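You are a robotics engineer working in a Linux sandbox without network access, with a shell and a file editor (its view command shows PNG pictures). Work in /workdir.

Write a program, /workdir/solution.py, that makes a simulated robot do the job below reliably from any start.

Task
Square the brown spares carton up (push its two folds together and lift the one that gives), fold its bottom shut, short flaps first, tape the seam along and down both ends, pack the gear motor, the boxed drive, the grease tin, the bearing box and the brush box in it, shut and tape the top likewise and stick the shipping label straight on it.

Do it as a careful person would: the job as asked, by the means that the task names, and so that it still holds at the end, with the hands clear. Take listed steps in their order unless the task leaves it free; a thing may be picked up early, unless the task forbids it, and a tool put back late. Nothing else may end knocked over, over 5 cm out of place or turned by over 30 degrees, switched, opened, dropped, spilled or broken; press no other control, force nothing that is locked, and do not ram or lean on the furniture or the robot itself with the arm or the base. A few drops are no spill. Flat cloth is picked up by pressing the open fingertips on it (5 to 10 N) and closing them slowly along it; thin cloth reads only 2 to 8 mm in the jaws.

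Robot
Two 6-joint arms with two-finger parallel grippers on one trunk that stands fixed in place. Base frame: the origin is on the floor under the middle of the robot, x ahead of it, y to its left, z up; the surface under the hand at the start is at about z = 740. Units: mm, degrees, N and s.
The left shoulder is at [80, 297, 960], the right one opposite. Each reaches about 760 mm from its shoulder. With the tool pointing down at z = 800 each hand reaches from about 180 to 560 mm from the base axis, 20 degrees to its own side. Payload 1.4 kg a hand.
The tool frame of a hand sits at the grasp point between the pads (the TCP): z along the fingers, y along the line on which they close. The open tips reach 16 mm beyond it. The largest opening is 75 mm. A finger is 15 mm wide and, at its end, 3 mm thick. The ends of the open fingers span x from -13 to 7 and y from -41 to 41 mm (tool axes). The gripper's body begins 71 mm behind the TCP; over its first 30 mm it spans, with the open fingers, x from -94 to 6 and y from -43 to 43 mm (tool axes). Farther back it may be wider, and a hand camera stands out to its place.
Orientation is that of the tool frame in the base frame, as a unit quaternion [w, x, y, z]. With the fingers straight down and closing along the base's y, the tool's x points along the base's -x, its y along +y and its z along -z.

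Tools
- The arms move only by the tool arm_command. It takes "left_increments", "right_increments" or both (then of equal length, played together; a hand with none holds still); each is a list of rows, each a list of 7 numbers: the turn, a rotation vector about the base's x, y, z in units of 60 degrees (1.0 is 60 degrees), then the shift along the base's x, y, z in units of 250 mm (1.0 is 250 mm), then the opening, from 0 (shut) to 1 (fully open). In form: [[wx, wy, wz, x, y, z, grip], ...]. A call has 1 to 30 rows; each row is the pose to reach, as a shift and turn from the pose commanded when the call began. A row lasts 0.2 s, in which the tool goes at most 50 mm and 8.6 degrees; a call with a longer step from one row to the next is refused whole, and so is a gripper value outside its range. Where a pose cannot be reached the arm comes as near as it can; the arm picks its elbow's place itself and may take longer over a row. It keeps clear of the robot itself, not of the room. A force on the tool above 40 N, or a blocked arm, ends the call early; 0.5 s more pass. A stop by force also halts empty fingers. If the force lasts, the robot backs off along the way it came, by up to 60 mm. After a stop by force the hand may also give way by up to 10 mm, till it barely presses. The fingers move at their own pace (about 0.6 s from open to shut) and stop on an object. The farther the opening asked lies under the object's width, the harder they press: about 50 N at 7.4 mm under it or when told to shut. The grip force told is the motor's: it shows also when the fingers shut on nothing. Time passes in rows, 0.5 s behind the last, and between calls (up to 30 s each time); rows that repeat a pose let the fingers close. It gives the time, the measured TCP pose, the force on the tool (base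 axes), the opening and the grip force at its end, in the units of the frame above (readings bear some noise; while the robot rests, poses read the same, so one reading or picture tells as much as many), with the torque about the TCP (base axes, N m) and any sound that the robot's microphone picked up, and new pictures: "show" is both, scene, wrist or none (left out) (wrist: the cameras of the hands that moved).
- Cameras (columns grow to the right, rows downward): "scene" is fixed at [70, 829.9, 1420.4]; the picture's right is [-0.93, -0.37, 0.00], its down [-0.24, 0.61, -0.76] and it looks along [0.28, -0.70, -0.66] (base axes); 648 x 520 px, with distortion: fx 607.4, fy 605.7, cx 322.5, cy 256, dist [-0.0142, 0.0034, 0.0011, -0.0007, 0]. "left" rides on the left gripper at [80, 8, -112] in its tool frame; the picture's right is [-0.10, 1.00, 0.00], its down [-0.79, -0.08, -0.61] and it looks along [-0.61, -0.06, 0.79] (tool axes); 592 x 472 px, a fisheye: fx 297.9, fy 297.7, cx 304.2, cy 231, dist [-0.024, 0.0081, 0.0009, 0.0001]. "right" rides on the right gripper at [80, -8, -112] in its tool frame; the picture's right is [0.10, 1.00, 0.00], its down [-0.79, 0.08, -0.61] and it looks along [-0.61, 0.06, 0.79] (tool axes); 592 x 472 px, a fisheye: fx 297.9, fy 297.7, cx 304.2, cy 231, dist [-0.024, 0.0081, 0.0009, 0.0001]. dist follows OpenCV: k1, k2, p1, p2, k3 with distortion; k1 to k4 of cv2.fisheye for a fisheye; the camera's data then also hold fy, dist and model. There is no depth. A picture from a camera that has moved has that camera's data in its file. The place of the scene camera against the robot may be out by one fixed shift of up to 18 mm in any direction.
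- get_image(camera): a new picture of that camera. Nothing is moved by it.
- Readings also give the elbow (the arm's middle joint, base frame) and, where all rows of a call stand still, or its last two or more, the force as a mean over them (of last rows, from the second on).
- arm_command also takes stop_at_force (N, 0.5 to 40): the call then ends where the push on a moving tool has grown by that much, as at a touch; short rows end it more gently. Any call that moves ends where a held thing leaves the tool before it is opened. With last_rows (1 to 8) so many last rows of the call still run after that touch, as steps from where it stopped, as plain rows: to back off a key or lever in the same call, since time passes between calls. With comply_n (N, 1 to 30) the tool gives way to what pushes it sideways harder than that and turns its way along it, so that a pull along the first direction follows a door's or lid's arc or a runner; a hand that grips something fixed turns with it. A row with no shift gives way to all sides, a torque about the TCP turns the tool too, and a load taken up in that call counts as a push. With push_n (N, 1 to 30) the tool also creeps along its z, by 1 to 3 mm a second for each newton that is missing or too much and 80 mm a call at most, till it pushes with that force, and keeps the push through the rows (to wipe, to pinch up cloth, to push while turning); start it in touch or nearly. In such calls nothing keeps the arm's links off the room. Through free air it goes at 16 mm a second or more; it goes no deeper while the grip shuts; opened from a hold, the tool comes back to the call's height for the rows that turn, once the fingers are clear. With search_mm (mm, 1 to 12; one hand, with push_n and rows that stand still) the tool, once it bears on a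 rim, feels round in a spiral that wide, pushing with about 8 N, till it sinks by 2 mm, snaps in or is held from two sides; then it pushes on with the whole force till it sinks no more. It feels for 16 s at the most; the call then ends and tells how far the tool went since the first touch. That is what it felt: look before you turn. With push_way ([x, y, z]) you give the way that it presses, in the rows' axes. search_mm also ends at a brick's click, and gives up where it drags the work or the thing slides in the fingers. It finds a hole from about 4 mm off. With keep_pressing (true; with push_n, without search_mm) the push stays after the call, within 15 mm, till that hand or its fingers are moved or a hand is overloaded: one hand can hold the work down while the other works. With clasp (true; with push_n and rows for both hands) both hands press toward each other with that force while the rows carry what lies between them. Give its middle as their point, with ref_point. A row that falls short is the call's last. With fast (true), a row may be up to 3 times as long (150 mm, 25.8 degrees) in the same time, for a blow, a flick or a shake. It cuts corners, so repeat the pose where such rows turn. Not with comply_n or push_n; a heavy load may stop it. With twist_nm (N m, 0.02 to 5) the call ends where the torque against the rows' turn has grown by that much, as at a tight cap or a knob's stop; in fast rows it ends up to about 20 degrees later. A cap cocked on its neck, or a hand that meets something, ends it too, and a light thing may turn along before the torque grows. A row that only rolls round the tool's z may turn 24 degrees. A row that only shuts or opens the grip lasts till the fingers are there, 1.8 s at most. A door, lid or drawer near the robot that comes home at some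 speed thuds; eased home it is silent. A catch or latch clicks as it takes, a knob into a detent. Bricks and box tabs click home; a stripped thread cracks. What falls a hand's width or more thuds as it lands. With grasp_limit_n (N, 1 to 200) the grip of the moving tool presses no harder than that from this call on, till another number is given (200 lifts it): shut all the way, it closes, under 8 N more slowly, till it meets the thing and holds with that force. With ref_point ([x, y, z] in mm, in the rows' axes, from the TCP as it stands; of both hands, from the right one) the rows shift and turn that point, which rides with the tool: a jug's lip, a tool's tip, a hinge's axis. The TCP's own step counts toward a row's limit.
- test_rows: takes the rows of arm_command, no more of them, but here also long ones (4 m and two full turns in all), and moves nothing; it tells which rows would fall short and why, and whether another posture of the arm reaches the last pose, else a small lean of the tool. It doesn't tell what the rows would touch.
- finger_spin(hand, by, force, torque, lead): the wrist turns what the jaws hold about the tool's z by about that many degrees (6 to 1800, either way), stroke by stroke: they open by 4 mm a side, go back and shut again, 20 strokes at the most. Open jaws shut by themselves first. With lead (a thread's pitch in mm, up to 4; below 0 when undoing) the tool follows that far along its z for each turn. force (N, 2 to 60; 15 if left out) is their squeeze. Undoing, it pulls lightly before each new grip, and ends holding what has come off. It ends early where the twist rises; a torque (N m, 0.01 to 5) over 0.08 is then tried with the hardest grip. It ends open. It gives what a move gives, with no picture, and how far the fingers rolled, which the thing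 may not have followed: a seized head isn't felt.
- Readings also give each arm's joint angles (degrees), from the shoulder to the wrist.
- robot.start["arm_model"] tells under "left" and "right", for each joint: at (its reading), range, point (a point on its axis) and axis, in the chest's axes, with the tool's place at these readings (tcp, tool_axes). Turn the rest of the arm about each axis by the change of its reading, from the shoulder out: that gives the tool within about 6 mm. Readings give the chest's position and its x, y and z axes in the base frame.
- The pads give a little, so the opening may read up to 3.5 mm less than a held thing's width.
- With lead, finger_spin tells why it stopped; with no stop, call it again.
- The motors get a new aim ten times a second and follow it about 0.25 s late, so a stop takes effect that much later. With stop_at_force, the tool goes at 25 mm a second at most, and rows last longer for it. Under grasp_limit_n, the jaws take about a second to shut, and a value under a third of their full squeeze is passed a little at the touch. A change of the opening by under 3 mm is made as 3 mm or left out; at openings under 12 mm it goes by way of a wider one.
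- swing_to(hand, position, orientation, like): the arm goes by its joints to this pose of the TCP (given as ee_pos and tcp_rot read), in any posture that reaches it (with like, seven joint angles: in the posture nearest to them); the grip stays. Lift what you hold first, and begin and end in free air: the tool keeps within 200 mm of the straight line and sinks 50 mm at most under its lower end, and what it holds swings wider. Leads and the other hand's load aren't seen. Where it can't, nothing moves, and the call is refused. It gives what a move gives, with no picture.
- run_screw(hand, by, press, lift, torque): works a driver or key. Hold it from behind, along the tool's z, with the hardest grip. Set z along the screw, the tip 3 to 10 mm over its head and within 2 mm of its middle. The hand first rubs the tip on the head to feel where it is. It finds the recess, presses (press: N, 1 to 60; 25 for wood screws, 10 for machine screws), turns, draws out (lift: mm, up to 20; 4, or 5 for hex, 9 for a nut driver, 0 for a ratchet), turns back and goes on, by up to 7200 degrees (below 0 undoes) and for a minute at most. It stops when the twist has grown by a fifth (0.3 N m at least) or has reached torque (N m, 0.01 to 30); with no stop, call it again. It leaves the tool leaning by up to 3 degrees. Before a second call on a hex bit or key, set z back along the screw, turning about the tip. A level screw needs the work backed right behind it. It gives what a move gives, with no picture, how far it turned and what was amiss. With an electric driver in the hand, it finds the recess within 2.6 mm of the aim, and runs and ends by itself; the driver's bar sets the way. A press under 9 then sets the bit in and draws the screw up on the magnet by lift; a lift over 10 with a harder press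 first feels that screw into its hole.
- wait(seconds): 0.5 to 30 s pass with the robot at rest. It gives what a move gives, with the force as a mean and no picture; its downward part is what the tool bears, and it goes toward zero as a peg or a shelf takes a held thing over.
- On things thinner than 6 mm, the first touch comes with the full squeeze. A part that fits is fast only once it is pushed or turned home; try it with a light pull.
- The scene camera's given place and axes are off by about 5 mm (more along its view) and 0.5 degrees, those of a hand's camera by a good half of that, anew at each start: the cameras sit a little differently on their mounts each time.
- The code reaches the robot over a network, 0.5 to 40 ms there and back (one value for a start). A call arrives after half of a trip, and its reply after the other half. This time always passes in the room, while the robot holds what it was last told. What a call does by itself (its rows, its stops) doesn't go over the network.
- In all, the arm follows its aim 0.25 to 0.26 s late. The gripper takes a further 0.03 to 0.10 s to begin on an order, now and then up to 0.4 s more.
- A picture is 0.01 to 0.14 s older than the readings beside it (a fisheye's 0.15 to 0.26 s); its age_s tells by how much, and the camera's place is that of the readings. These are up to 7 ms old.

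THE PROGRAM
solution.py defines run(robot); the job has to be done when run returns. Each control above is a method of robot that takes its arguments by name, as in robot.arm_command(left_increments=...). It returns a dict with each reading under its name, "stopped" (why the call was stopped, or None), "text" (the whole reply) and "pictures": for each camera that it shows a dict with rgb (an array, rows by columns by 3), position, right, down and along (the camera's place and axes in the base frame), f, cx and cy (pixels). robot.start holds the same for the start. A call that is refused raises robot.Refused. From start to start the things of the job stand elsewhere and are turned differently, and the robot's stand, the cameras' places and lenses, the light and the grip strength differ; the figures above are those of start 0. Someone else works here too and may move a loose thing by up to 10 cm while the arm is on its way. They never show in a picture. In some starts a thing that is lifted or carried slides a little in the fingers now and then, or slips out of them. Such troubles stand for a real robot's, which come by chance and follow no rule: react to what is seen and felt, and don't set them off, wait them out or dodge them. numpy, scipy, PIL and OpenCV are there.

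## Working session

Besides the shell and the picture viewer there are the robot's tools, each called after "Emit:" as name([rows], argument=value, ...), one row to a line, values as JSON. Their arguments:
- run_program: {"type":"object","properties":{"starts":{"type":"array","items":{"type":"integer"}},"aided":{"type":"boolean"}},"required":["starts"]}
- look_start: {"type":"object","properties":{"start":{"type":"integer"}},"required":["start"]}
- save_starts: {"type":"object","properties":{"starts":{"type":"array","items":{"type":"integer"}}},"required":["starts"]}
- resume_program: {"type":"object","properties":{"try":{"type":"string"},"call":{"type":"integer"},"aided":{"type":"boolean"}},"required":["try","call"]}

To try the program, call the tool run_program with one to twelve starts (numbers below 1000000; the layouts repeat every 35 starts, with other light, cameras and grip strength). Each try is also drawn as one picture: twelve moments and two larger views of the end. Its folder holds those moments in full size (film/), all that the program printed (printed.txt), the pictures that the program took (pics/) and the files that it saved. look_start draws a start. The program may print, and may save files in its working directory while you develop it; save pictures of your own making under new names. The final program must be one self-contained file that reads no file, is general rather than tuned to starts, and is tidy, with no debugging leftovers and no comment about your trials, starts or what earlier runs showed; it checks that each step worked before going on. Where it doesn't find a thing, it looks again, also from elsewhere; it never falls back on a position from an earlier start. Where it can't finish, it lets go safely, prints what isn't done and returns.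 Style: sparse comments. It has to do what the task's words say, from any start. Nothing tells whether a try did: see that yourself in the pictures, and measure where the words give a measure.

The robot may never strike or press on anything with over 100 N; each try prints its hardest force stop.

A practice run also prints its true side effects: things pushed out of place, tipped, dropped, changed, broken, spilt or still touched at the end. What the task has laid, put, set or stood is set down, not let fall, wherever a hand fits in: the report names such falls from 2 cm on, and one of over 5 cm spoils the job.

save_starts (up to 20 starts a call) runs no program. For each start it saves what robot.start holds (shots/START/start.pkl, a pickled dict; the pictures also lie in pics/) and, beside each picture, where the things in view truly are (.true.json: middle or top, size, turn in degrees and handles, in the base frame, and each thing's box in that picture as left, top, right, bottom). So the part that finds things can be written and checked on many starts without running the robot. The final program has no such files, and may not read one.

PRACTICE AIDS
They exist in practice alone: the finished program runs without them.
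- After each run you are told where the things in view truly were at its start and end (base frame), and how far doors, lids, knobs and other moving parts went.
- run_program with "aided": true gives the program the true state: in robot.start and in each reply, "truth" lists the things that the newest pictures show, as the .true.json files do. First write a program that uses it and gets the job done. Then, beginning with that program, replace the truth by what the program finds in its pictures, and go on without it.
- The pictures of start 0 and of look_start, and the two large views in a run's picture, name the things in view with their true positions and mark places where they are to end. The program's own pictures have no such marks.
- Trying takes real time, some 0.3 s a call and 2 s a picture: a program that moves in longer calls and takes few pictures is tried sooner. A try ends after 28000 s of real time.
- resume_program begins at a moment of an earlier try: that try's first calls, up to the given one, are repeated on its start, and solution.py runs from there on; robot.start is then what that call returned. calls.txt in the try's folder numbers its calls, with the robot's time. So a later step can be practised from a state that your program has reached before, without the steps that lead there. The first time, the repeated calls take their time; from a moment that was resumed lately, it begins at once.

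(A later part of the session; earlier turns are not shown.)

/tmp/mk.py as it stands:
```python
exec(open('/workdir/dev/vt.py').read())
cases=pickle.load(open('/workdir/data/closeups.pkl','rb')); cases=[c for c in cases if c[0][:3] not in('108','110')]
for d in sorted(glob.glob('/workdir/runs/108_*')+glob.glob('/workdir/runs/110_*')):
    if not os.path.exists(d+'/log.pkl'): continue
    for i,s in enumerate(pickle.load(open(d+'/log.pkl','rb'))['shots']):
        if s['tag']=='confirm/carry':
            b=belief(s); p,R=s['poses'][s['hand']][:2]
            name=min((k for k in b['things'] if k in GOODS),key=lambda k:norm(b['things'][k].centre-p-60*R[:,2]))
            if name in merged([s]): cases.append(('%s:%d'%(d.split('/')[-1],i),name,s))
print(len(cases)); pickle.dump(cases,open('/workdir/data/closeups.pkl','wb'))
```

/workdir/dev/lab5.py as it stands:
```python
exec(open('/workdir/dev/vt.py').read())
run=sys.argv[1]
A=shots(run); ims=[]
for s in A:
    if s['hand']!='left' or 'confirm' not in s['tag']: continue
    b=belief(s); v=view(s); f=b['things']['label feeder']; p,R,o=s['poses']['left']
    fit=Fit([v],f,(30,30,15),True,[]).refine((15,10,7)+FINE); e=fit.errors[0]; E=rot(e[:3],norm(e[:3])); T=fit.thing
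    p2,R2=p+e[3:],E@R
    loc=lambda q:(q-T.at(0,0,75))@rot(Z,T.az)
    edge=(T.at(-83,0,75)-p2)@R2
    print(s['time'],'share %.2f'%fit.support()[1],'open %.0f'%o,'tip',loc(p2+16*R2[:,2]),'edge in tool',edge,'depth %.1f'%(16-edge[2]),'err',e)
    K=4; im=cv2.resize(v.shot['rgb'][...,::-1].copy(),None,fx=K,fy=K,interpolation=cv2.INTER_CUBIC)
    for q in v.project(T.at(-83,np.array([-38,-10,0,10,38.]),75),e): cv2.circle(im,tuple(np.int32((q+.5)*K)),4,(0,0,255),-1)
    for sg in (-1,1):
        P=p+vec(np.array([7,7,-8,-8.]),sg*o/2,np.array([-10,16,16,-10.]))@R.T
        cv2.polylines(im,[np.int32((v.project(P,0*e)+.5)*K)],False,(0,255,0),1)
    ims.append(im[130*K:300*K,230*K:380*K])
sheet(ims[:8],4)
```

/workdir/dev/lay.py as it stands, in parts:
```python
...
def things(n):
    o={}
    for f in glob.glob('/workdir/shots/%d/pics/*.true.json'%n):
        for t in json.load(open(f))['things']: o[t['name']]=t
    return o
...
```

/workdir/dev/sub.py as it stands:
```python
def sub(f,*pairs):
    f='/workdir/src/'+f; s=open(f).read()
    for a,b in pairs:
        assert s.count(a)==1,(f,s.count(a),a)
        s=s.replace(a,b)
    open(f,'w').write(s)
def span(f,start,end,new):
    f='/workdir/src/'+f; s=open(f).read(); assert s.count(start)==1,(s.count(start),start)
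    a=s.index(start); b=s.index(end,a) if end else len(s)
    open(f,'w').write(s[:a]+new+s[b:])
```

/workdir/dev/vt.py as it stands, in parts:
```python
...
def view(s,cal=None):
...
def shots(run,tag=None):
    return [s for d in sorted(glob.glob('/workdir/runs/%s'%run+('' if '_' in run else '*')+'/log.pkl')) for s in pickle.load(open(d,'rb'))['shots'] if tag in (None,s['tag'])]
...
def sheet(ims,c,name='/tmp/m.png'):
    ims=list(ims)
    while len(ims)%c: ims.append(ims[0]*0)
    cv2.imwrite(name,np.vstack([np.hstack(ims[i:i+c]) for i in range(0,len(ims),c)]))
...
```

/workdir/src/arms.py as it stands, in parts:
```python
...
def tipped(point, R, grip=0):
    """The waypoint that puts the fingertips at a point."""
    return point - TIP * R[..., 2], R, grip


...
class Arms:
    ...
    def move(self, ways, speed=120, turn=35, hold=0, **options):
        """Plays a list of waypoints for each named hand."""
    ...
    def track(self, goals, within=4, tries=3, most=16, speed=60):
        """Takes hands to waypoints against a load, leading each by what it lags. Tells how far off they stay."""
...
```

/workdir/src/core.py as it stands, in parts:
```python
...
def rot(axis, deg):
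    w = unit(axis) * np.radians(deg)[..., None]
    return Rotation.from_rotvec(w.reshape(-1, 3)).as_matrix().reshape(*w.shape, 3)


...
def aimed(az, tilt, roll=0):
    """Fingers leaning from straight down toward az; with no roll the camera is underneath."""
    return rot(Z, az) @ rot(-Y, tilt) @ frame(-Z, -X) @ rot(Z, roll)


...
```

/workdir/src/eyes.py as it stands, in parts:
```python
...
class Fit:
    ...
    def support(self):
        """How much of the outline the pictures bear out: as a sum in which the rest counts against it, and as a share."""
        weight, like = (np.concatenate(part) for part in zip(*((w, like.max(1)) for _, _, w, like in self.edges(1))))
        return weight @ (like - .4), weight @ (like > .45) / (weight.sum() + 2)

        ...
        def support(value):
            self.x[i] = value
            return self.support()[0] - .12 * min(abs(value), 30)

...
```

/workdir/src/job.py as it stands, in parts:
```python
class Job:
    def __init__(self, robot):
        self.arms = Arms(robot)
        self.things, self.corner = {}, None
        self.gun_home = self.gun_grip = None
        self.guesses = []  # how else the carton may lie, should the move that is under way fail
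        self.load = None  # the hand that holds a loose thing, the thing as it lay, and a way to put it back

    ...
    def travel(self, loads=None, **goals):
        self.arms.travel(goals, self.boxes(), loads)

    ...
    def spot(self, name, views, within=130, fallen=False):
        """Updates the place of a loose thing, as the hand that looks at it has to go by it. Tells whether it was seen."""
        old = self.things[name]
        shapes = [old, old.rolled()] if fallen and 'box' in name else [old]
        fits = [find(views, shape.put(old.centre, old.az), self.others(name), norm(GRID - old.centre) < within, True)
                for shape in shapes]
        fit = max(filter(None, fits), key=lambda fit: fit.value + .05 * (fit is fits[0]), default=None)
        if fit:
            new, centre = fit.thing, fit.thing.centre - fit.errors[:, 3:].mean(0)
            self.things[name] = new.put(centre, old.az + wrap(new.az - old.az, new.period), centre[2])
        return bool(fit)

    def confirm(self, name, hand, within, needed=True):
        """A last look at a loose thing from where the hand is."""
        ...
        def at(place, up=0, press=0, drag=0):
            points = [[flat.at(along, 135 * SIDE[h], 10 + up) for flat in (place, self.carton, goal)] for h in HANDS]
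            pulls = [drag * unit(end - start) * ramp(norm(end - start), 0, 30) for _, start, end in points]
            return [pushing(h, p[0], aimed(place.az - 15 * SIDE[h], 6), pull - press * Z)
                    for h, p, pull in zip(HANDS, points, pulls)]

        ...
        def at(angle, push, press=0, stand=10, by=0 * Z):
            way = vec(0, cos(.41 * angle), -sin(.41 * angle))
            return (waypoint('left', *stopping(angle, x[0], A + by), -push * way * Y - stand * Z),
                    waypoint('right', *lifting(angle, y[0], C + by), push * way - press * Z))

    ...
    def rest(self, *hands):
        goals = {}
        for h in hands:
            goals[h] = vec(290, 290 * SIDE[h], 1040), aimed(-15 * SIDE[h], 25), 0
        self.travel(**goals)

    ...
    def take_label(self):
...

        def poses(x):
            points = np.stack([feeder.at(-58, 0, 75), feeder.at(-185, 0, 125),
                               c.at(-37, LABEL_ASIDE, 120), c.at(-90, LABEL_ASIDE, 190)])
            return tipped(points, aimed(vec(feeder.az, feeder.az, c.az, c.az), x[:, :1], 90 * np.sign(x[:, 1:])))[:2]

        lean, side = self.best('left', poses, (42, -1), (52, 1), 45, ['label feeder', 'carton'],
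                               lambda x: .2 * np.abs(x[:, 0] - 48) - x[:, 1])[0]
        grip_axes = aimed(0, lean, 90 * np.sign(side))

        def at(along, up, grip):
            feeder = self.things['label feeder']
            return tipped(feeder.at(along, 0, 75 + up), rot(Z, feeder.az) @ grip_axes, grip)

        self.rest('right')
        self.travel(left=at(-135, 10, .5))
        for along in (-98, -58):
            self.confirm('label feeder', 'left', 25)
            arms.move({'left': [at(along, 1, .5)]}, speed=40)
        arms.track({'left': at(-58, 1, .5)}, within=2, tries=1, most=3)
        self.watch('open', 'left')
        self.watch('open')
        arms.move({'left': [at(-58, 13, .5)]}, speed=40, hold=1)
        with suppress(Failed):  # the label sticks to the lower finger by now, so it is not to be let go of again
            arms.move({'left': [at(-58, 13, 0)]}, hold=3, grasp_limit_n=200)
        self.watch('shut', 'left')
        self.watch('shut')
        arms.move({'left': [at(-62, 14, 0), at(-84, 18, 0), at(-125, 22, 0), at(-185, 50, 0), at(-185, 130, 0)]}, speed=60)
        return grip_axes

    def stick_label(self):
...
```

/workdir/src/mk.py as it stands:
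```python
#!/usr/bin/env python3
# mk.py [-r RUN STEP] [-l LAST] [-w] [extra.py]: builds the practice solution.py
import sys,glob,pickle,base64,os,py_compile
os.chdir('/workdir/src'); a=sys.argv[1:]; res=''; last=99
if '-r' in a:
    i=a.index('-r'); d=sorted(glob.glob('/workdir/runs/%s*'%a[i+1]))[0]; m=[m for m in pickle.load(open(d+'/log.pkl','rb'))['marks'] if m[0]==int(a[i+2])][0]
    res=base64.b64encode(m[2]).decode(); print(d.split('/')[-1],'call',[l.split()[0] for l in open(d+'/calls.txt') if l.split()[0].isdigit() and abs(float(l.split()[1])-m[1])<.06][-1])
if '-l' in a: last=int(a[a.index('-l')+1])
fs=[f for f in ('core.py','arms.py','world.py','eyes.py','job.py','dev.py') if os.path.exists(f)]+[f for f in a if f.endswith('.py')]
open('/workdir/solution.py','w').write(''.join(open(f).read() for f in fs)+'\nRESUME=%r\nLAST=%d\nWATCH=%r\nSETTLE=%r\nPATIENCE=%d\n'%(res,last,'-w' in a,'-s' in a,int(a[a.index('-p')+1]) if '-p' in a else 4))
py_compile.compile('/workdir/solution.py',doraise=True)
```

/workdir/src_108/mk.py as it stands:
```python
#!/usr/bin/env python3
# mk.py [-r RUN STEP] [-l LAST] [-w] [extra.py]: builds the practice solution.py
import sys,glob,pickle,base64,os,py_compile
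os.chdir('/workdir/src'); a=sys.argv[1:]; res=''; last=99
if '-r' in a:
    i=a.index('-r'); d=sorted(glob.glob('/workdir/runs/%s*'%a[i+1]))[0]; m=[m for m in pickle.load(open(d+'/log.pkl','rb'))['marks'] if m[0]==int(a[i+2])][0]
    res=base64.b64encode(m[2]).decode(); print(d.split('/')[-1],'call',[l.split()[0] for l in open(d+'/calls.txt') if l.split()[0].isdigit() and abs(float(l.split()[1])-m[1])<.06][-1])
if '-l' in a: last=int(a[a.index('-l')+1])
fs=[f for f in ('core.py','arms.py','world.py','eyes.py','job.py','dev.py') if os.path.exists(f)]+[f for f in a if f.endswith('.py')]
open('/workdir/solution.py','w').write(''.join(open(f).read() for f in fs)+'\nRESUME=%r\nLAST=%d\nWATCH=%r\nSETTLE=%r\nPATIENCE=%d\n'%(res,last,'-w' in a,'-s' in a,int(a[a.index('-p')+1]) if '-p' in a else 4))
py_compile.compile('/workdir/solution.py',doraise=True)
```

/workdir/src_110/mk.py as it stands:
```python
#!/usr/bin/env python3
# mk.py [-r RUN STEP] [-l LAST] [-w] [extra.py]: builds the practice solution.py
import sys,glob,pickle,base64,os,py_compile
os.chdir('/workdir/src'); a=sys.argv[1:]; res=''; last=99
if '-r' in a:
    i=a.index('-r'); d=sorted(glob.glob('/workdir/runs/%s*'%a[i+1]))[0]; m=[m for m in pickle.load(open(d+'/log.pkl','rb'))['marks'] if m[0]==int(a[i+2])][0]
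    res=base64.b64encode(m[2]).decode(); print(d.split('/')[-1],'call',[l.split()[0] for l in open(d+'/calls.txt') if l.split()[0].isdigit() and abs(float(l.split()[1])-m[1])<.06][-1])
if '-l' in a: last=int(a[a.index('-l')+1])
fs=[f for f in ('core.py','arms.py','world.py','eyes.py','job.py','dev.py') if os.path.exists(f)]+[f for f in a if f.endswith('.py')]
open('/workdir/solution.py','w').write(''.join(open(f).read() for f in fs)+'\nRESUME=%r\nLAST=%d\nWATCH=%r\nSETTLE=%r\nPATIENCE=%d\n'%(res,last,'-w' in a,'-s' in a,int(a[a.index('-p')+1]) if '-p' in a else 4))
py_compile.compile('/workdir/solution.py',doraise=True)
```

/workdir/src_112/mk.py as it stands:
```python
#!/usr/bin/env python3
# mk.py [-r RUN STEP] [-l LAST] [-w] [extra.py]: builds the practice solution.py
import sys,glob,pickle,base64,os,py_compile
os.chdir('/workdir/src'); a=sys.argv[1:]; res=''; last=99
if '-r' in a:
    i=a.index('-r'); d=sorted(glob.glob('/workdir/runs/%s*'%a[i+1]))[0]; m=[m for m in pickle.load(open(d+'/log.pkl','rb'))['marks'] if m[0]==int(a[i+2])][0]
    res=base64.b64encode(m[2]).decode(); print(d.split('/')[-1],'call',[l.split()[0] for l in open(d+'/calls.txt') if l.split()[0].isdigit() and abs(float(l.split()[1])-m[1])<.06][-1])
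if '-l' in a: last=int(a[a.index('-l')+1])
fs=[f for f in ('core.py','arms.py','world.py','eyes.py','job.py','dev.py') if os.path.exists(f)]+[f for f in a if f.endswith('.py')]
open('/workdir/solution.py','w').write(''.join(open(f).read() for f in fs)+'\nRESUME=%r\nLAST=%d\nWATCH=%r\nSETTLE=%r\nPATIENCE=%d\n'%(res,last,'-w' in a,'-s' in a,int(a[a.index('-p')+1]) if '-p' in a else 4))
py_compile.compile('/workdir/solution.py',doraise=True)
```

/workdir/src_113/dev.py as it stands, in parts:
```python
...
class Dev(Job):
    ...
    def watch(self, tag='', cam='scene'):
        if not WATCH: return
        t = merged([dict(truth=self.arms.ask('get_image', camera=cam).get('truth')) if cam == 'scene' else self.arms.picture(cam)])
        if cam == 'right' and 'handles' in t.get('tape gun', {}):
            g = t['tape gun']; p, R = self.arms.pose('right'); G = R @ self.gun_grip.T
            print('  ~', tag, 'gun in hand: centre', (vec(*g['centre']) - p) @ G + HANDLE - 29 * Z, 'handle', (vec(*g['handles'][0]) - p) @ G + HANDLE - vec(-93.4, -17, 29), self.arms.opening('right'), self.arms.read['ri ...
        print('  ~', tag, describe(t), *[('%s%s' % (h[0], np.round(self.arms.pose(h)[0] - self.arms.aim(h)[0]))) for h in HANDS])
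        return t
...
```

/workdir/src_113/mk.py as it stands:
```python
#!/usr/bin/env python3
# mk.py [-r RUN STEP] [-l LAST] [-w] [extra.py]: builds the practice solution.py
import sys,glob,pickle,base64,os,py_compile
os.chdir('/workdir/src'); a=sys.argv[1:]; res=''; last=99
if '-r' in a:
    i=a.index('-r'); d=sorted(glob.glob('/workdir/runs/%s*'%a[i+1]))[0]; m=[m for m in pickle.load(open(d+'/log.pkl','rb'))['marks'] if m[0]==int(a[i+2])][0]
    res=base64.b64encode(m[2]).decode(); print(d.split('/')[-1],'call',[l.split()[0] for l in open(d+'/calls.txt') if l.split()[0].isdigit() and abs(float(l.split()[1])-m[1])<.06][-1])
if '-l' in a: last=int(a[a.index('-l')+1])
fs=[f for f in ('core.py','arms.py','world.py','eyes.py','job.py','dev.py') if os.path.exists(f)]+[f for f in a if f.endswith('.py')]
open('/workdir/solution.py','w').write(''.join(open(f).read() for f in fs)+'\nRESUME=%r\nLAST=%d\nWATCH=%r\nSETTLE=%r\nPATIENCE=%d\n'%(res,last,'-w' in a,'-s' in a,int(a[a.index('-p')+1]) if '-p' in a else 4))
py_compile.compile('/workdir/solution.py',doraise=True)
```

View /tmp/m.png

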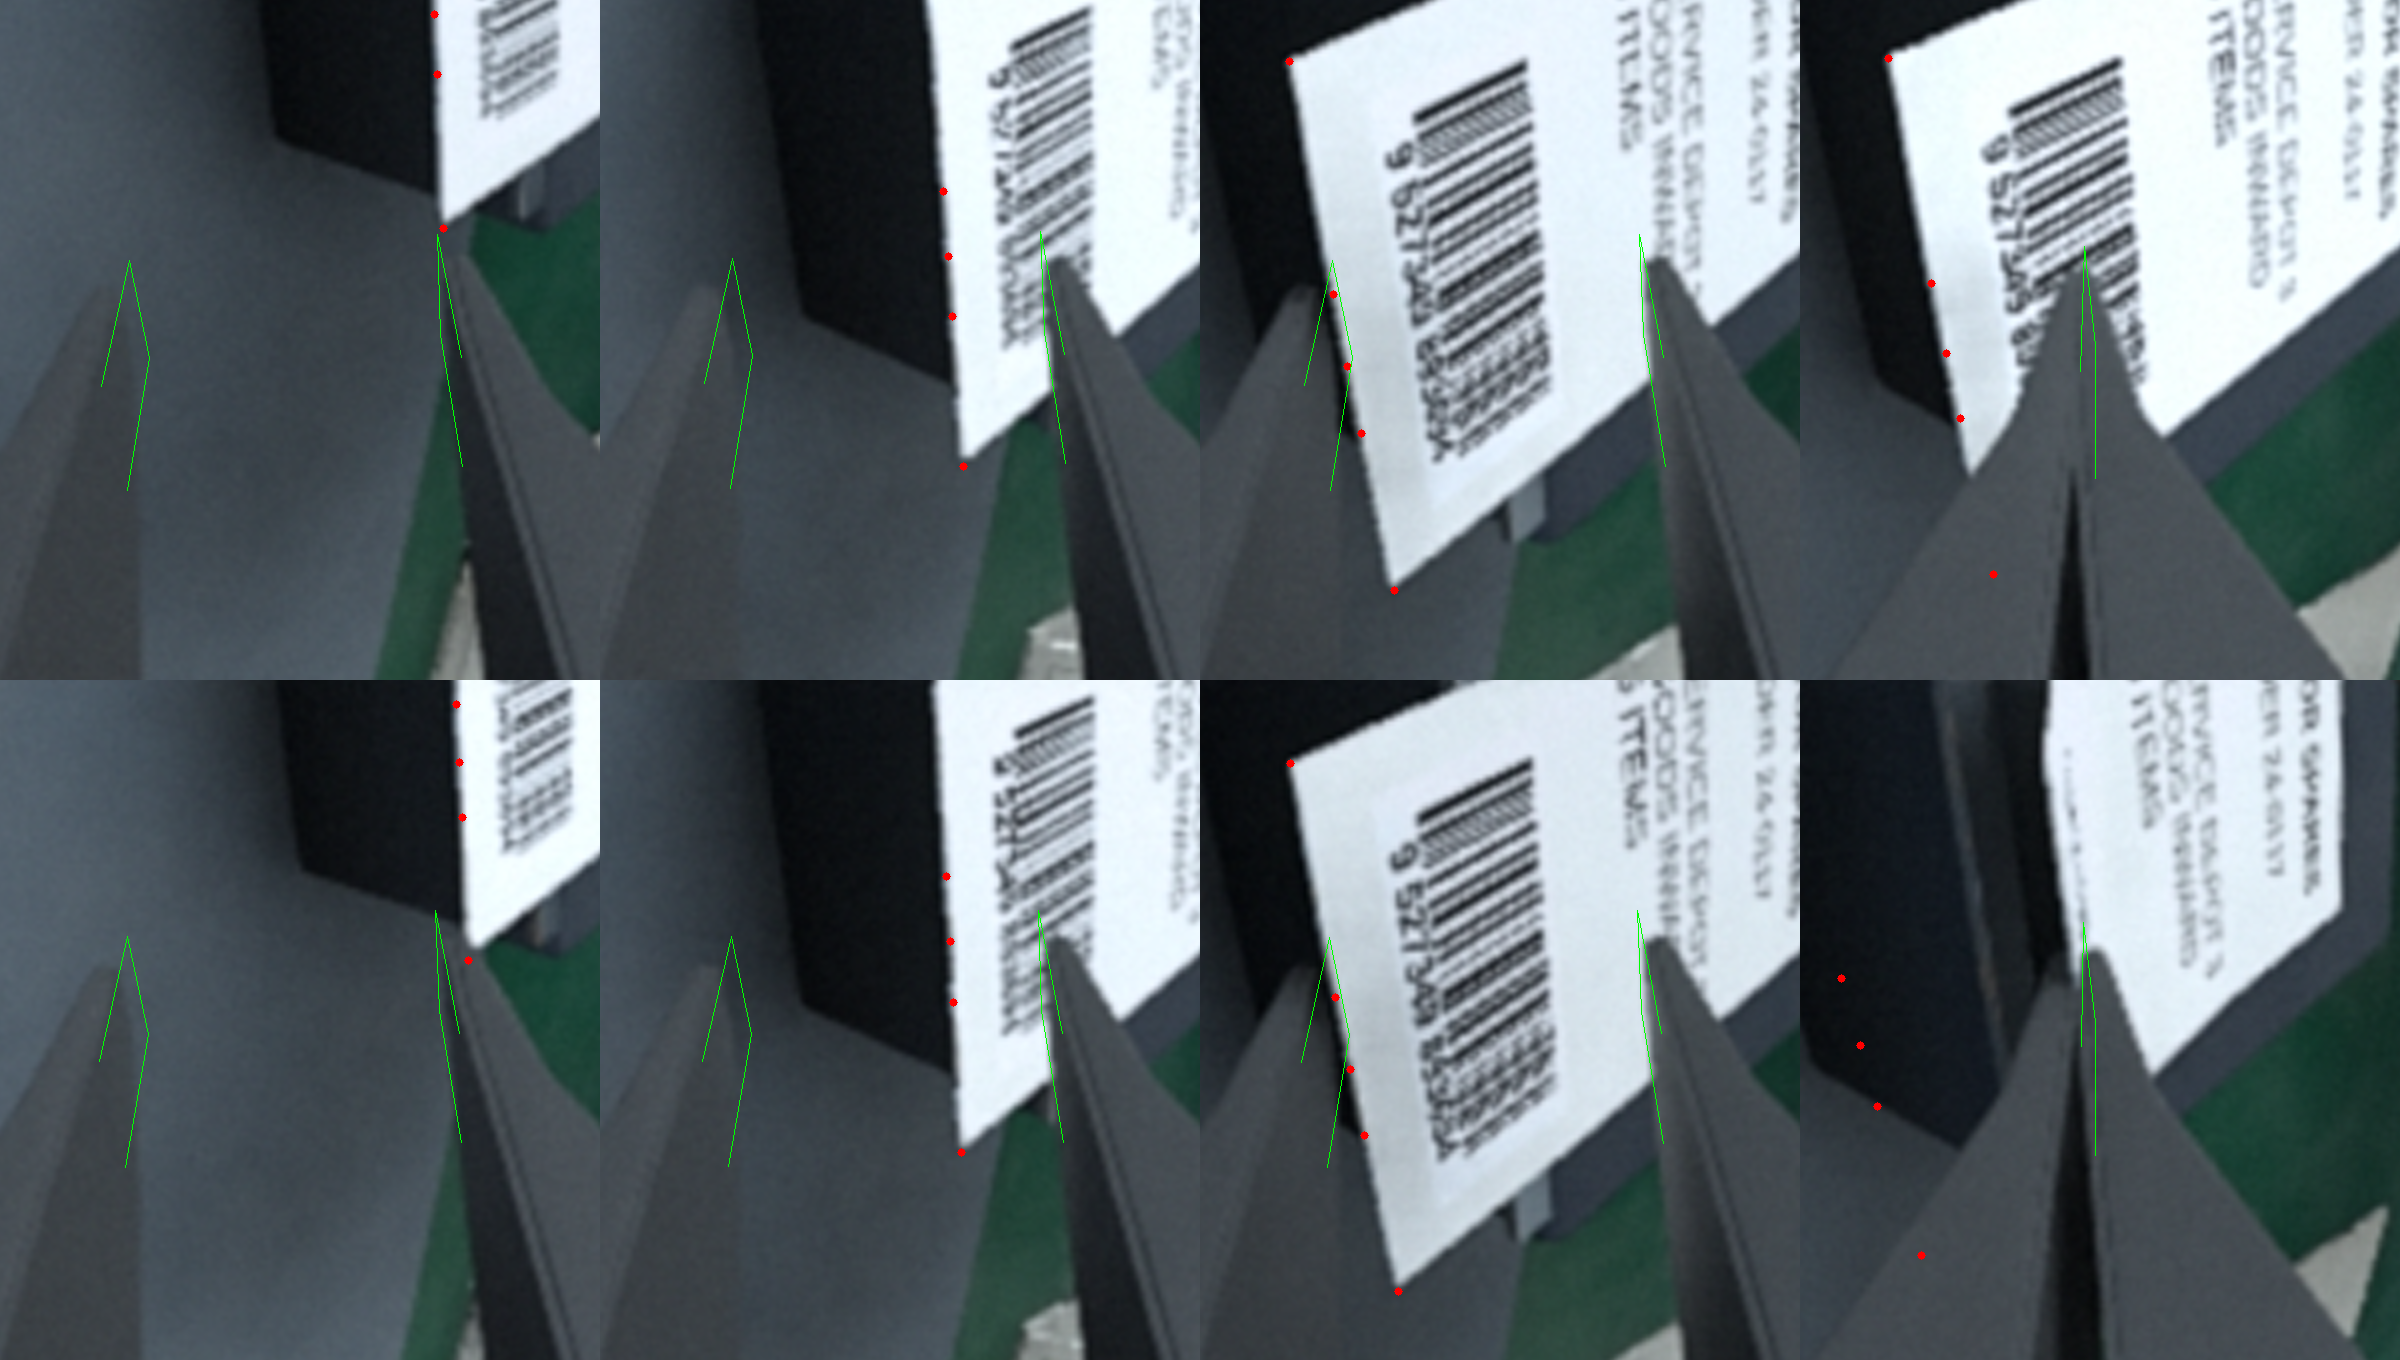

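```bash
cd /workdir/src; cat > /tmp/e.py <<'EOF'
exec(open('/workdir/dev/sub.py').read())
span('job.py', "        def at(along, up, grip):\n            feeder = self.things['label feeder']", "        return grip_axes\n", """        def at(along, up, grip):
            feeder = self.things['label feeder']
            R = rot(Z, feeder.az) @ grip_axes
            return tipped(feeder.at(along, 0, 75 + up) + deeper * R[:, 2], R, grip)

        self.rest('right')
        self.travel(left=at(-135, 10, .5))
        for along in (-98, -61):
            self.confirm('label feeder', 'left', 25)
            arms.move({'left': [at(along, 1, .5)]}, speed=40)
        arms.track({'left': at(-61, 1, .5)}, within=2, tries=1, most=3)
        self.watch('open', 'left')
        self.label_pinches += 1
        for pinch in (at(-57, 8, .25), at(-58, 13, 0)):
            with suppress(Failed):  # the label sticks to the lower finger from here on, so it must not be let go of
                arms.move({'left': [pinch]}, speed=40, hold=2, grasp_limit_n=200)
            self.watch('shut', 'left')
        arms.move({'left': [at(-62, 14, 0), at(-84, 18, 0), at(-125, 22, 0), at(-185, 50, 0), at(-185, 130, 0)]}, speed=60)
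""")
sub('job.py', ("        grip_axes = aimed(0, lean, 90 * np.sign(side))\n", "        grip_axes, deeper = aimed(0, lean, 90 * np.sign(side)), 4 * (self.label_pinches % 3)  # deeper after a miss\n"),
    ("        self.gun_home = self.gun_grip = None\n", "        self.gun_home = self.gun_grip = None\n        self.label_pinches = 0\n"),
    ("        if fit:\n            new, centre = fit.thing", "        if fit and name == 'label feeder' and fit.support()[1] < .7:  # a label that lies elsewhere fits in part\n            return False\n        if fit:\n            new, centre = fit.thing"))
EOF
python3 /tmp/e.py; ./mk.py -r 114_start78 20 -l 22 -w -p 0
```

```text
114_start78 call 414
```

Emit:
resume_program(try="114_start78", call=414, aided=true)

```text
start 78: the program ran to its end; ended at 945 s after 41 calls; force stops 0; side effects: none; picture: runs/118_start78/film.png
truly, at the start (base frame, mm): brown spares carton middle [488.0, 54.0, 742.0], turned -67.0 degrees; gear motor middle [438.0, -447.0, 760.0], turned -79.0 degrees; brown spares carton inside top [447.0, 36.0, 823.0], turned -67.0 degrees; boxed drive middle [416.0, 347.0, 756.0], turned 94.0 degrees; grease tin middle [668.0, -451.0, 760.0], turned -133.0 degrees; bearing box middle [459.0, 238.0, 754.0], turned -150.0 degrees; brush box middle [561.0, 355.0, 751.0], turned 91.0 degrees; shipping label middle [675.0, 303.0, 815.0], turned -69.0 degrees; brown spares carton front bottom flap middle [404.0, 18.0, 742.0], turned to 0.0 degrees (shut 90.0, open 0.0); brown spares carton back bottom flap middle [468.0, -129.0, 751.0], turned to 0.0 degrees (shut 90.0, open 0.0); brown spares carton left bottom flap middle [394.0, 52.0, 748.0], turned to 0.0 degrees (shut 90.0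, open 0.0); brown spares carton left wall middle [474.0, 86.0, 748.0], turned to 2.0 degrees (shut 90.0, open 0.0); brown spares carton right bottom flap middle [485.0, -160.0, 745.0], turned to -0.0 degrees (shut 90.0, open 0.0); brown spares carton left top flap middle [555.0, 121.0, 748.0], turned to 0.0 degrees (shut 90.0, open 0.0); brown spares carton back wall middle [551.0, -93.0, 751.0], turned to 178.0 degrees (shut 90.0, open 0.0); brown spares carton right wall middle [565.0, -125.0, 745.0], turned to 2.0 degrees (shut 90.0, open 0.0)
truly, at the end (base frame, mm): brown spares carton middle [489.0, 63.0, 792.0], turned -29.0 degrees; shipping label middle [468.0, 18.0, 845.0], turned -119.0 degrees; brown spares carton back top flap middle [430.0, -44.0, 843.0], turned to 90.2 degrees (shut 90.0, open 0.0); brown spares carton left top flap middle [383.0, 28.0, 839.0], turned to 90.0 degrees (shut 90.0, open 0.0); brown spares carton front top flap middle [470.0, 28.0, 843.0], turned to 90.3 degrees (shut 90.0, open 0.0); brown spares carton right top flap middle [517.0, -45.0, 839.0], turned to 90.0 degrees (shut 90.0, open 0.0); brown spares carton back wall middle [410.0, -80.0, 792.0], turned to 90.0 degrees (shut 90.0, open 0.0); brown spares carton left wall middle [347.0, 48.0, 792.0], turned to 90.0 degrees (shut 90.0, open 0.0); brown spares carton right wall middle [552.0, -65.0, 792.0], turned to 90.0 degrees (shut 90.0, open 0.0)
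truly, parts that move: brown spares carton front bottom flap turns from 90 (shut) to 0 (open) degrees: 0 at the start, 0 to 0 on the way, 0 at the end; brown spares carton back bottom flap turns from 90 (shut) to 0 (open) degrees: 0 at the start, 0 to 0 on the way, 0 at the end; brown spares carton left bottom flap turns from 90 (shut) to 0 (open) degrees: 0 at the start, 0 to 0 on the way, 0 at the end; brown spares carton left wall turns from 90 (shut) to 0 (open) degrees: 2 at the start, 2 to 90 on the way, 90 at the end; brown spares carton right bottom flap turns from 90 (shut) to 0 (open) degrees: -0 at the start, -0 to -0 on the way, -0 at the end; brown spares carton left top flap turns from 90 (shut) to 0 (open) degrees: 0 at the start, 0 to 90 on the way, 90 at the end; brown spares carton back wall turns from 90 (shut) to 0 (open) degrees: 178 at the start, 90 to 178 on the way, 90 at the end; brown spares carton right wall turns from 90 (shut) to 0 (open) degrees: 2 at the start, 2 to 90 on the way, 90 at the end
```

```bash
cd /workdir; head -50 runs/118_start78/log.txt | cut -c1-220; python3 dev/lab5.py 118_start78; cd src;  ./mk.py -r 114_start75 20 -l 22 -w -p 0
```

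```text
[20] stick the label on t=870
  take_label l [48.  1.] 34
  spot moved [-9. 16.] 2 labe(-20,14,0)
  spot moved [ 1. -3.] 0 labe(-19,11,0)
  ~ open c[508.  34. 795.] az-38 tip166 lean-13 w[90.0] bt=90 ft=90 lt=90 rt=90 l[-0. -1.  2.] r[ 1.  1. -2.]
  ~ shut c[508.  34. 795.] az-38 tip166 lean-13 w[90.0] bt=90 ft=90 lt=90 rt=90 l[-2. -1. -5.] r[ 1.  1. -2.]
  ~ shut c[508.  34. 795.] az-38 tip166 lean-13 w[90.0] bt=90 ft=90 lt=90 rt=90 l[ 4. -2. 11.] r[ 1.  1. -1.]
    fit carton 0.77;  seen moved [-3.  3.] 0 cart(-7,7,0) sh0 [89. 90. 84. 99.] | c[454. -12. 792.] az-29 tip180 lean0 w[90.0] bt=90 ft=90 lt=90 rt=90
    label [ 23.4  31.9 189. ] 0.10858405862289544 [884.0, 973.0]
    fit carton 0.84;  seen moved [3. 0.] 0 cart(-4,7,0) sh0 [97. 91. 84. 94.] | c[454. -11. 792.] az-29 tip180 lean-0 w[90.0] bt=90 ft=90 lt=90 rt=90
    label [  2.8  31.9 105. ] 0.10858405862288478 [844.0, 845.0]
[21] rub the label down t=903
    fit carton 0.88;  seen moved [-4.  1.] 0 cart(-4,6,0) sh1 [89. 98. 85. 96.] | c[450.  -8. 792.] az-29 tip180 lean-0 w[90.0] bt=90 ft=90 lt=90 rt=90
    label [  3.4  32.1 105. ] -0.15622660785377107 [845.0, 845.0]
offsets [-0.8  0.7  1.3  0.1 -0.3 -1.4 -0.3  1.1  1.2] [-0.4  0.2  0.5  0.6 -1.3 -3.  -1.4 -0.5 -1.3]
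wall {'arm_command': 83, 'get_image': 9} cpu 5
875.2 share 0.98 open 38 tip [-131.4  -18.5   12.4] edge in tool [20.2 23.7 59.2] depth -43.2 err [-1.2  0.5 -0.1  0.2 -0.8  0.1]
877.1 share 0.97 open 38 tip [-98.    2.    2.4] edge in tool [-2.   8.1 28.8] depth -12.8 err [-0.7 -0.1  0.  -0.  -0.2 -0.4]
879.7 share 0.98 open 38 tip [-61.3  -0.3   1.5] edge in tool [  0.3 -15.7   0.9] depth 15.1 err [-0.7 -0.3  0.   0.1 -0.3  0.7]
881.1 share 0.82 open 19 tip [-69.1   1.5   3.4] edge in tool [ -1.3 -11.6   7.6] depth 8.4 err [ 1.3 -1.4  0.   0.2 -0.  -0.1]
882.3 share 0.54 open 0 tip [-54.4   1.9  23.4] edge in tool [ -1.9 -36.4   9.4] depth 6.6 err [-0.4 -0.2  0.   0.  -0.1 -0.6]
114_start75 call 403
```

Emit:
resume_program(try="114_start75", call=403, aided=true)

```text
start 75: the program ran to its end; ended at 922 s after 41 calls; force stops 0; side effects: none; picture: runs/119_start75/film.png
truly, at the start (base frame, mm): brown spares carton middle [385.0, 80.0, 742.0], turned -90.0 degrees; gear motor middle [311.0, -405.0, 760.0], turned -94.0 degrees; brown spares carton inside top [340.0, 80.0, 823.0], turned -90.0 degrees; boxed drive middle [587.0, 87.0, 756.0], turned -173.0 degrees; grease tin middle [374.0, -472.0, 760.0], turned 178.0 degrees; bearing box middle [252.0, 440.0, 754.0], turned -60.0 degrees; brush box middle [502.0, 400.0, 751.0], turned -91.0 degrees; shipping label middle [505.0, 295.0, 815.0], turned -90.0 degrees; red tape gun middle [409.0, -296.0, 769.0], turned 10.0 degrees; brown spares carton right wall middle [385.0, -115.0, 745.0], turned to 2.0 degrees (shut 90.0, open 0.0); label feeder middle [531.0, 295.0, 777.0], turned -90.0 degrees; brown spares carton right bottom flap middle [298.0, -115.0, 745.0], turned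 to -0.0 degrees (shut 90.0, open 0.0); brown spares carton back wall middle [385.0, -80.0, 751.0], turned to 178.0 degrees (shut 90.0, open 0.0); brown spares carton back bottom flap middle [294.0, -80.0, 751.0], turned to 0.0 degrees (shut 90.0, open 0.0)
truly, at the end (base frame, mm): brown spares carton middle [430.0, 78.0, 792.0], turned -26.0 degrees; shipping label middle [411.0, 37.0, 845.0], turned -116.0 degrees; brown spares carton left top flap middle [326.0, 38.0, 839.0], turned to 90.0 degrees (shut 90.0, open 0.0); brown spares carton back top flap middle [377.0, -32.0, 843.0], turned to 90.2 degrees (shut 90.0, open 0.0); brown spares carton front top flap middle [412.0, 42.0, 843.0], turned to 90.3 degrees (shut 90.0, open 0.0); brown spares carton right top flap middle [463.0, -29.0, 839.0], turned to 90.0 degrees (shut 90.0, open 0.0); brown spares carton back wall middle [359.0, -69.0, 792.0], turned to 90.3 degrees (shut 90.0, open 0.0); brown spares carton left wall middle [290.0, 56.0, 792.0], turned to 89.7 degrees (shut 90.0, open 0.0); brown spares carton right wall middle [499.0, -47.0, 792.0], turned to 89.7 degrees (shut 90.0, open 0.0); label feeder middle [531.0, 295.0, 777.0], turned -90.0 degrees
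truly, parts that move: brown spares carton right wall turns from 90 (shut) to 0 (open) degrees: 2 at the start, 2 to 89.7 on the way, 89.7 at the end; brown spares carton right bottom flap turns from 90 (shut) to 0 (open) degrees: -0 at the start, -0 to -0 on the way, -0 at the end; brown spares carton back wall turns from 90 (shut) to 0 (open) degrees: 178 at the start, 90.3 to 178 on the way, 90.3 at the end; brown spares carton back bottom flap turns from 90 (shut) to 0 (open) degrees: 0 at the start, 0 to 0 on the way, 0 at the end; brown spares carton back top flap turns from 90 (shut) to 0 (open) degrees: 90.3 at the start, 90.2 to 90.3 on the way, 90.2 at the end; brown spares carton left top flap turns from 90 (shut) to 0 (open) degrees: 90 at the start, 90 to 90 on the way, 90 at the end; brown spares carton front top flap turns from 90 (shut) to 0 (open) degrees: 90.3 at the start, 90.3 to 90.3 on the way, 90.3 at the end; brown spares carton right top flap turns from 90 (shut) to 0 (open) degrees: 90 at the start, 90 to 90 on the way, 90 at the end
```

```bash
cd /workdir; head -50 runs/119_start75/log.txt | cut -c1-220; python3 dev/lab5.py 119_start75; python3 - <<'EOF'
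exec(open('/workdir/dev/vt.py').read())
ims=[]
for r in ('118_start78','119_start75'):
    S=[s for s in shots(r) if s['hand']=='left'][2:6]
    ims+=[cv2.resize(view(s).shot['rgb'][70:300,190:420,::-1].copy(),None,fx=2,fy=2,interpolation=cv2.INTER_CUBIC) for s in S]
sheet(ims,4)
EOF
```

```text
[20] stick the label on t=846
  take_label l [42.  1.] 12
  spot moved [7. 4.] 0 labe(-2,7,0)
  spot moved [ 1. -2.] 0 labe(0,4,0)
  ~ open c[441.  39. 795.] az-31 tip169 lean-11 w[89.7] bt=90 ft=90 lt=90 rt=90 l[-1. -1.  1.] r[ 0.  2. -1.]
  ~ shut c[441.  39. 795.] az-31 tip169 lean-11 w[89.7] bt=90 ft=90 lt=90 rt=90 l[-5.  0. -7.] r[ 0.  2. -1.]
  ~ shut c[441.  39. 795.] az-31 tip169 lean-11 w[89.7] bt=90 ft=90 lt=90 rt=90 l[ 4. -1.  9.] r[-0.  2. -1.]
    fit carton 0.88;  seen moved [ 1. -5.] 0 cart(3,-2,-1) sh0 [90. 93. 90. 98.] | c[401.   0. 792.] az-27 tip180 lean0 w[89.7] bt=90 ft=90 lt=90 rt=90
    label [ 17.   38.6 188. ] -0.3115997985133596 [881.0, 975.0]
    fit carton 0.86;  seen moved [-1.  4.] 0 cart(2,2,-1) sh0 [82. 99. 84. 86.] | c[402.   0. 792.] az-27 tip180 lean-0 w[89.7] bt=90 ft=90 lt=90 rt=90
    label [  1.4  36.2 105. ] -0.38978243695866155 [844.0, 846.0]
[21] rub the label down t=881
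    fit carton 0.86;  seen moved [-5.  4.] 0 cart(4,2,-1) sh0 [83. 96. 88. 86.] | c[394.   4. 792.] az-26 tip180 lean0 w[89.7] bt=90 ft=90 lt=90 rt=90
    label [  0.5  36.4 105. ] 0.08091470530421674 [845.0, 845.0]
offsets [-0.2  0.1  0.4 -0.4 -0.3 -1.8 -0.7 -1.2 -1.8] [-1.6 -0.1  0.   1.4 -0.7  1.1  2.4 -0.  -0.9]
wall {'arm_command': 86, 'get_image': 8} cpu 4
853.0 share 0.98 open 38 tip [-140.7   -7.5    7.7] edge in tool [ 7.6 38.  60.1] depth -44.1 err [-0.5  0.4  0.  -0.6 -0.2 -1.4]
855.1 share 0.98 open 38 tip [-101.4    1.6    0.8] edge in tool [-1.8 13.1 28.9] depth -12.9 err [-0.6 -0.2  0.   0.1 -0.2  0.9]
857.7 share 0.98 open 38 tip [-61.9  -0.3   1.8] edge in tool [  0.4 -16.8   3.2] depth 12.8 err [-0.4 -0.2  0.   0.1 -0.2  0.7]
859.1 share 0.81 open 19 tip [-70.5   0.1   1.2] edge in tool [  0.  -10.    8.4] depth 7.6 err [ 0.6 -1.8  0.   0.7  0.1  0.2]
860.3 share 0.58 open 0 tip [-58.3  -0.4  22.6] edge in tool [ -0.1 -33.5  15.3] depth 0.7 err [-0.5 -0.2  0.  -0.1 -0.2  0.5]
```

View /tmp/m.png

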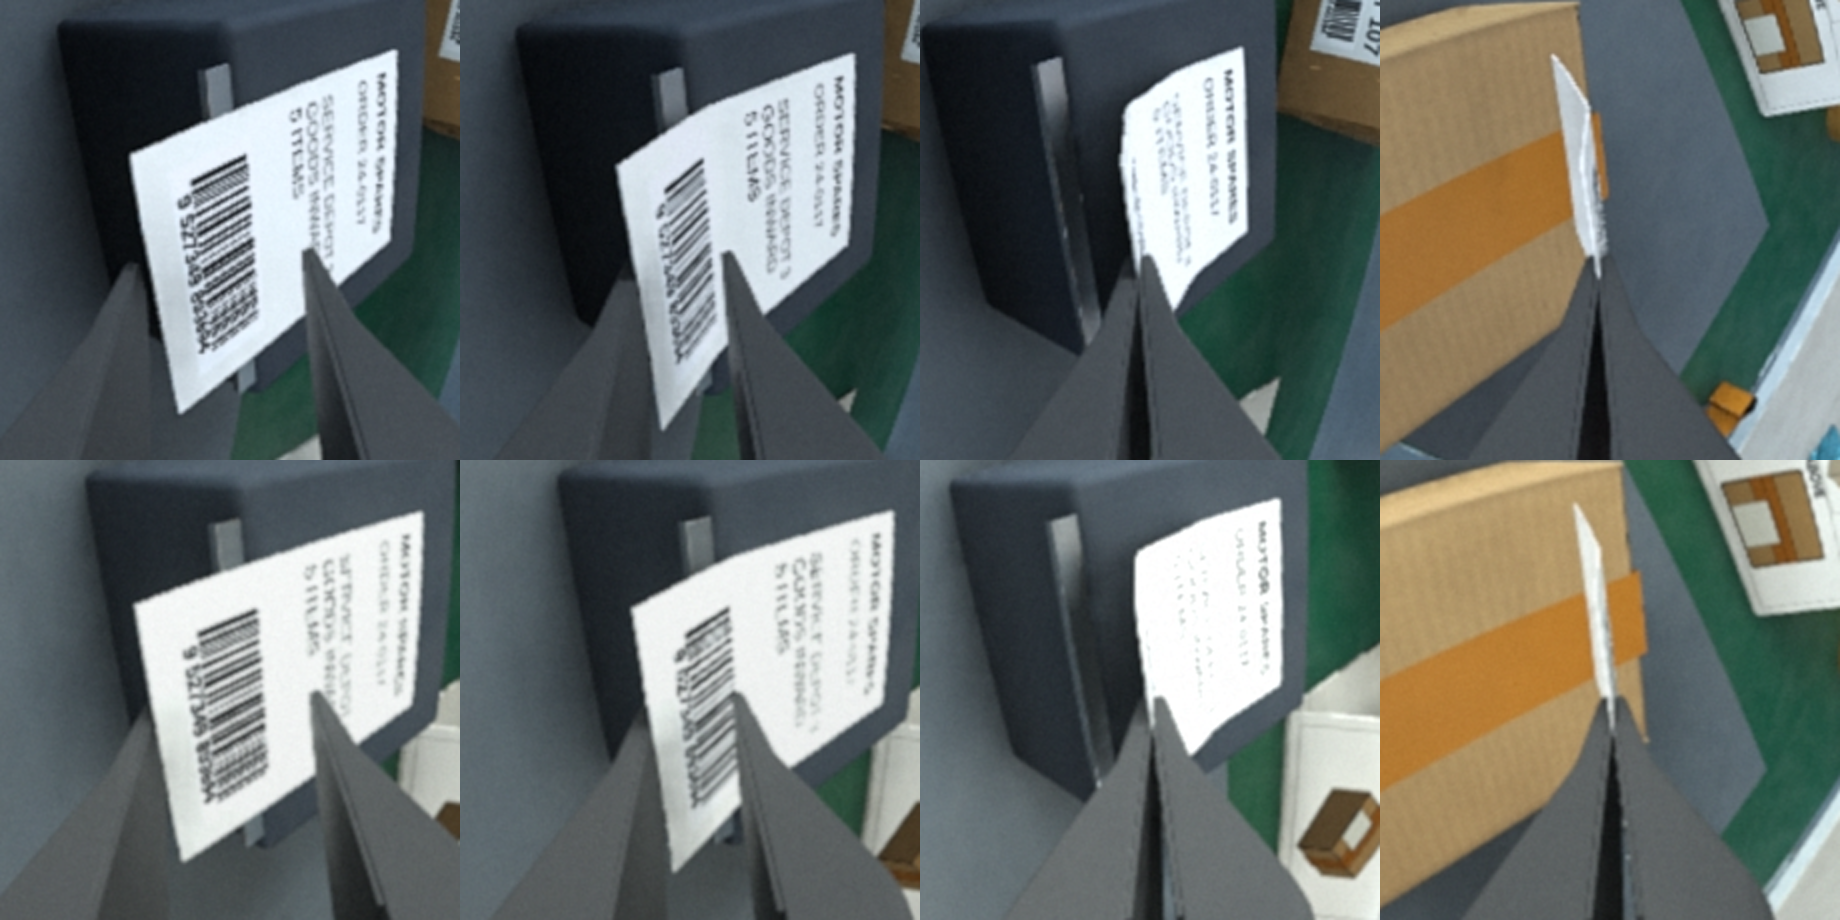

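```bash
cd /workdir/src; cat > /tmp/e.py <<'EOF'
exec(open('/workdir/dev/sub.py').read())
sub('job.py', ("for pinch in (at(-57, 8, .25), at(-58, 13, 0)):", "for pinch in (at(-56, 10, .25), at(-54, 18, .16), at(-56, 17, 0)):"),
   ("[at(-62, 14, 0), at(-84, 18, 0), at(-125, 22, 0)", "[at(-62, 17, 0), at(-84, 19, 0), at(-125, 22, 0)"))
EOF
python3 /tmp/e.py; ./mk.py -r 114_start78 20 -l 21 -w -p 0
```

```text
114_start78 call 414
```

Emit:
resume_program(try="114_start78", call=414, aided=true)

```text
start 78: the program ran to its end; ended at 904 s after 25 calls; force stops 0; side effects: none; picture: runs/120_start78/film.png
truly, at the start (base frame, mm): brown spares carton middle [488.0, 54.0, 742.0], turned -67.0 degrees; gear motor middle [438.0, -447.0, 760.0], turned -79.0 degrees; brown spares carton inside top [447.0, 36.0, 823.0], turned -67.0 degrees; boxed drive middle [416.0, 347.0, 756.0], turned 94.0 degrees; grease tin middle [668.0, -451.0, 760.0], turned -133.0 degrees; bearing box middle [459.0, 238.0, 754.0], turned -150.0 degrees; brush box middle [561.0, 355.0, 751.0], turned 91.0 degrees; shipping label middle [675.0, 303.0, 815.0], turned -69.0 degrees; brown spares carton front bottom flap middle [404.0, 18.0, 742.0], turned to 0.0 degrees (shut 90.0, open 0.0); brown spares carton back bottom flap middle [468.0, -129.0, 751.0], turned to 0.0 degrees (shut 90.0, open 0.0); brown spares carton left bottom flap middle [394.0, 52.0, 748.0], turned to 0.0 degrees (shut 90.0, open 0.0); brown spares carton left wall middle [474.0, 86.0, 748.0], turned to 2.0 degrees (shut 90.0, open 0.0); brown spares carton right bottom flap middle [485.0, -160.0, 745.0], turned to -0.0 degrees (shut 90.0, open 0.0); brown spares carton left top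 flap middle [555.0, 121.0, 748.0], turned to 0.0 degrees (shut 90.0, open 0.0); brown spares carton back wall middle [551.0, -93.0, 751.0], turned to 178.0 degrees (shut 90.0, open 0.0); brown spares carton right wall middle [565.0, -125.0, 745.0], turned to 2.0 degrees (shut 90.0, open 0.0)
truly, at the end (base frame, mm): brown spares carton middle [494.0, 60.0, 792.0], turned -29.0 degrees; shipping label middle [469.0, 12.0, 846.0], turned -120.0 degrees; brown spares carton left top flap middle [387.0, 26.0, 839.0], turned to 90.0 degrees (shut 90.0, open 0.0); brown spares carton back top flap middle [434.0, -47.0, 843.0], turned to 90.2 degrees (shut 90.0, open 0.0); brown spares carton left wall middle [352.0, 45.0, 792.0], turned to 90.0 degrees (shut 90.0, open 0.0); brown spares carton front top flap middle [474.0, 25.0, 843.0], turned to 90.3 degrees (shut 90.0, open 0.0); brown spares carton back wall middle [414.0, -83.0, 792.0], turned to 90.0 degrees (shut 90.0, open 0.0); brown spares carton right top flap middle [520.0, -48.0, 839.0], turned to 90.0 degrees (shut 90.0, open 0.0); brown spares carton right wall middle [556.0, -68.0, 792.0], turned to 90.0 degrees (shut 90.0, open 0.0)
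truly, parts that move: brown spares carton front bottom flap turns from 90 (shut) to 0 (open) degrees: 0 at the start, 0 to 0 on the way, 0 at the end; brown spares carton back bottom flap turns from 90 (shut) to 0 (open) degrees: 0 at the start, 0 to 0 on the way, 0 at the end; brown spares carton left bottom flap turns from 90 (shut) to 0 (open) degrees: 0 at the start, 0 to 0 on the way, 0 at the end; brown spares carton left wall turns from 90 (shut) to 0 (open) degrees: 2 at the start, 2 to 90 on the way, 90 at the end; brown spares carton right bottom flap turns from 90 (shut) to 0 (open) degrees: -0 at the start, -0 to -0 on the way, -0 at the end; brown spares carton left top flap turns from 90 (shut) to 0 (open) degrees: 0 at the start, 0 to 90 on the way, 90 at the end; brown spares carton back wall turns from 90 (shut) to 0 (open) degrees: 178 at the start, 90 to 178 on the way, 90 at the end; brown spares carton right wall turns from 90 (shut) to 0 (open) degrees: 2 at the start, 2 to 90 on the way, 90 at the end
```

```bash
cd /workdir; head -50 runs/120_start78/log.txt | cut -c1-220; cd src;  ./mk.py -r 114_start75 20 -l 21 -w -p 0
```

```text
[20] stick the label on t=870
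  take_label l [48.  1.] 34
  spot moved [-10.  19.] 1 labe(-21,17,0)
  spot moved [ 1. -6.] 0 labe(-19,11,0)
  ~ open c[508.  34. 795.] az-38 tip166 lean-13 w[90.0] bt=90 ft=90 lt=90 rt=90 l[-0. -1.  2.] r[ 1.  1. -1.]
  ~ shut c[508.  34. 795.] az-38 tip166 lean-13 w[90.0] bt=90 ft=90 lt=90 rt=90 l[-2. -1. -5.] r[ 1.  1. -1.]
  ~ shut c[508.  34. 795.] az-38 tip166 lean-13 w[90.0] bt=90 ft=90 lt=90 rt=90 l[-2. -1. -6.] r[ 1.  1. -1.]
  ~ shut c[508.  34. 795.] az-38 tip166 lean-13 w[90.0] bt=90 ft=90 lt=90 rt=90 l[-1.  0. -4.] r[ 1.  1. -1.]
    fit carton 0.82;  seen moved [-6. -1.] 0 cart(-9,4,0) sh0 [90. 83. 84. 94.] | c[454. -12. 792.] az-29 tip180 lean0 w[90.0] bt=90 ft=90 lt=90 rt=90
    label [ 22.9  32.8 190. ] 0.108584058622899 [885.0, 974.0]
    fit carton 0.88;  seen moved [5. 4.] 1 cart(-5,8,0) sh-0 [ 99. 102.  84.  98.] | c[454. -11. 792.] az-29 tip180 lean-0 w[90.0] bt=90 ft=90 lt=90 rt=90
    label [  1.7  27.8 106. ] -0.8914159413771046 [844.0, 847.0]
offsets [-0.7  0.6  1.3  0.1 -0.3 -1.3 -0.3  1.2  1.2] [-0.4  0.2  0.5  0.6 -1.3 -3.  -1.4 -0.5 -1.3]
wall {'arm_command': 34, 'get_image': 8} cpu 3
114_start75 call 403
```

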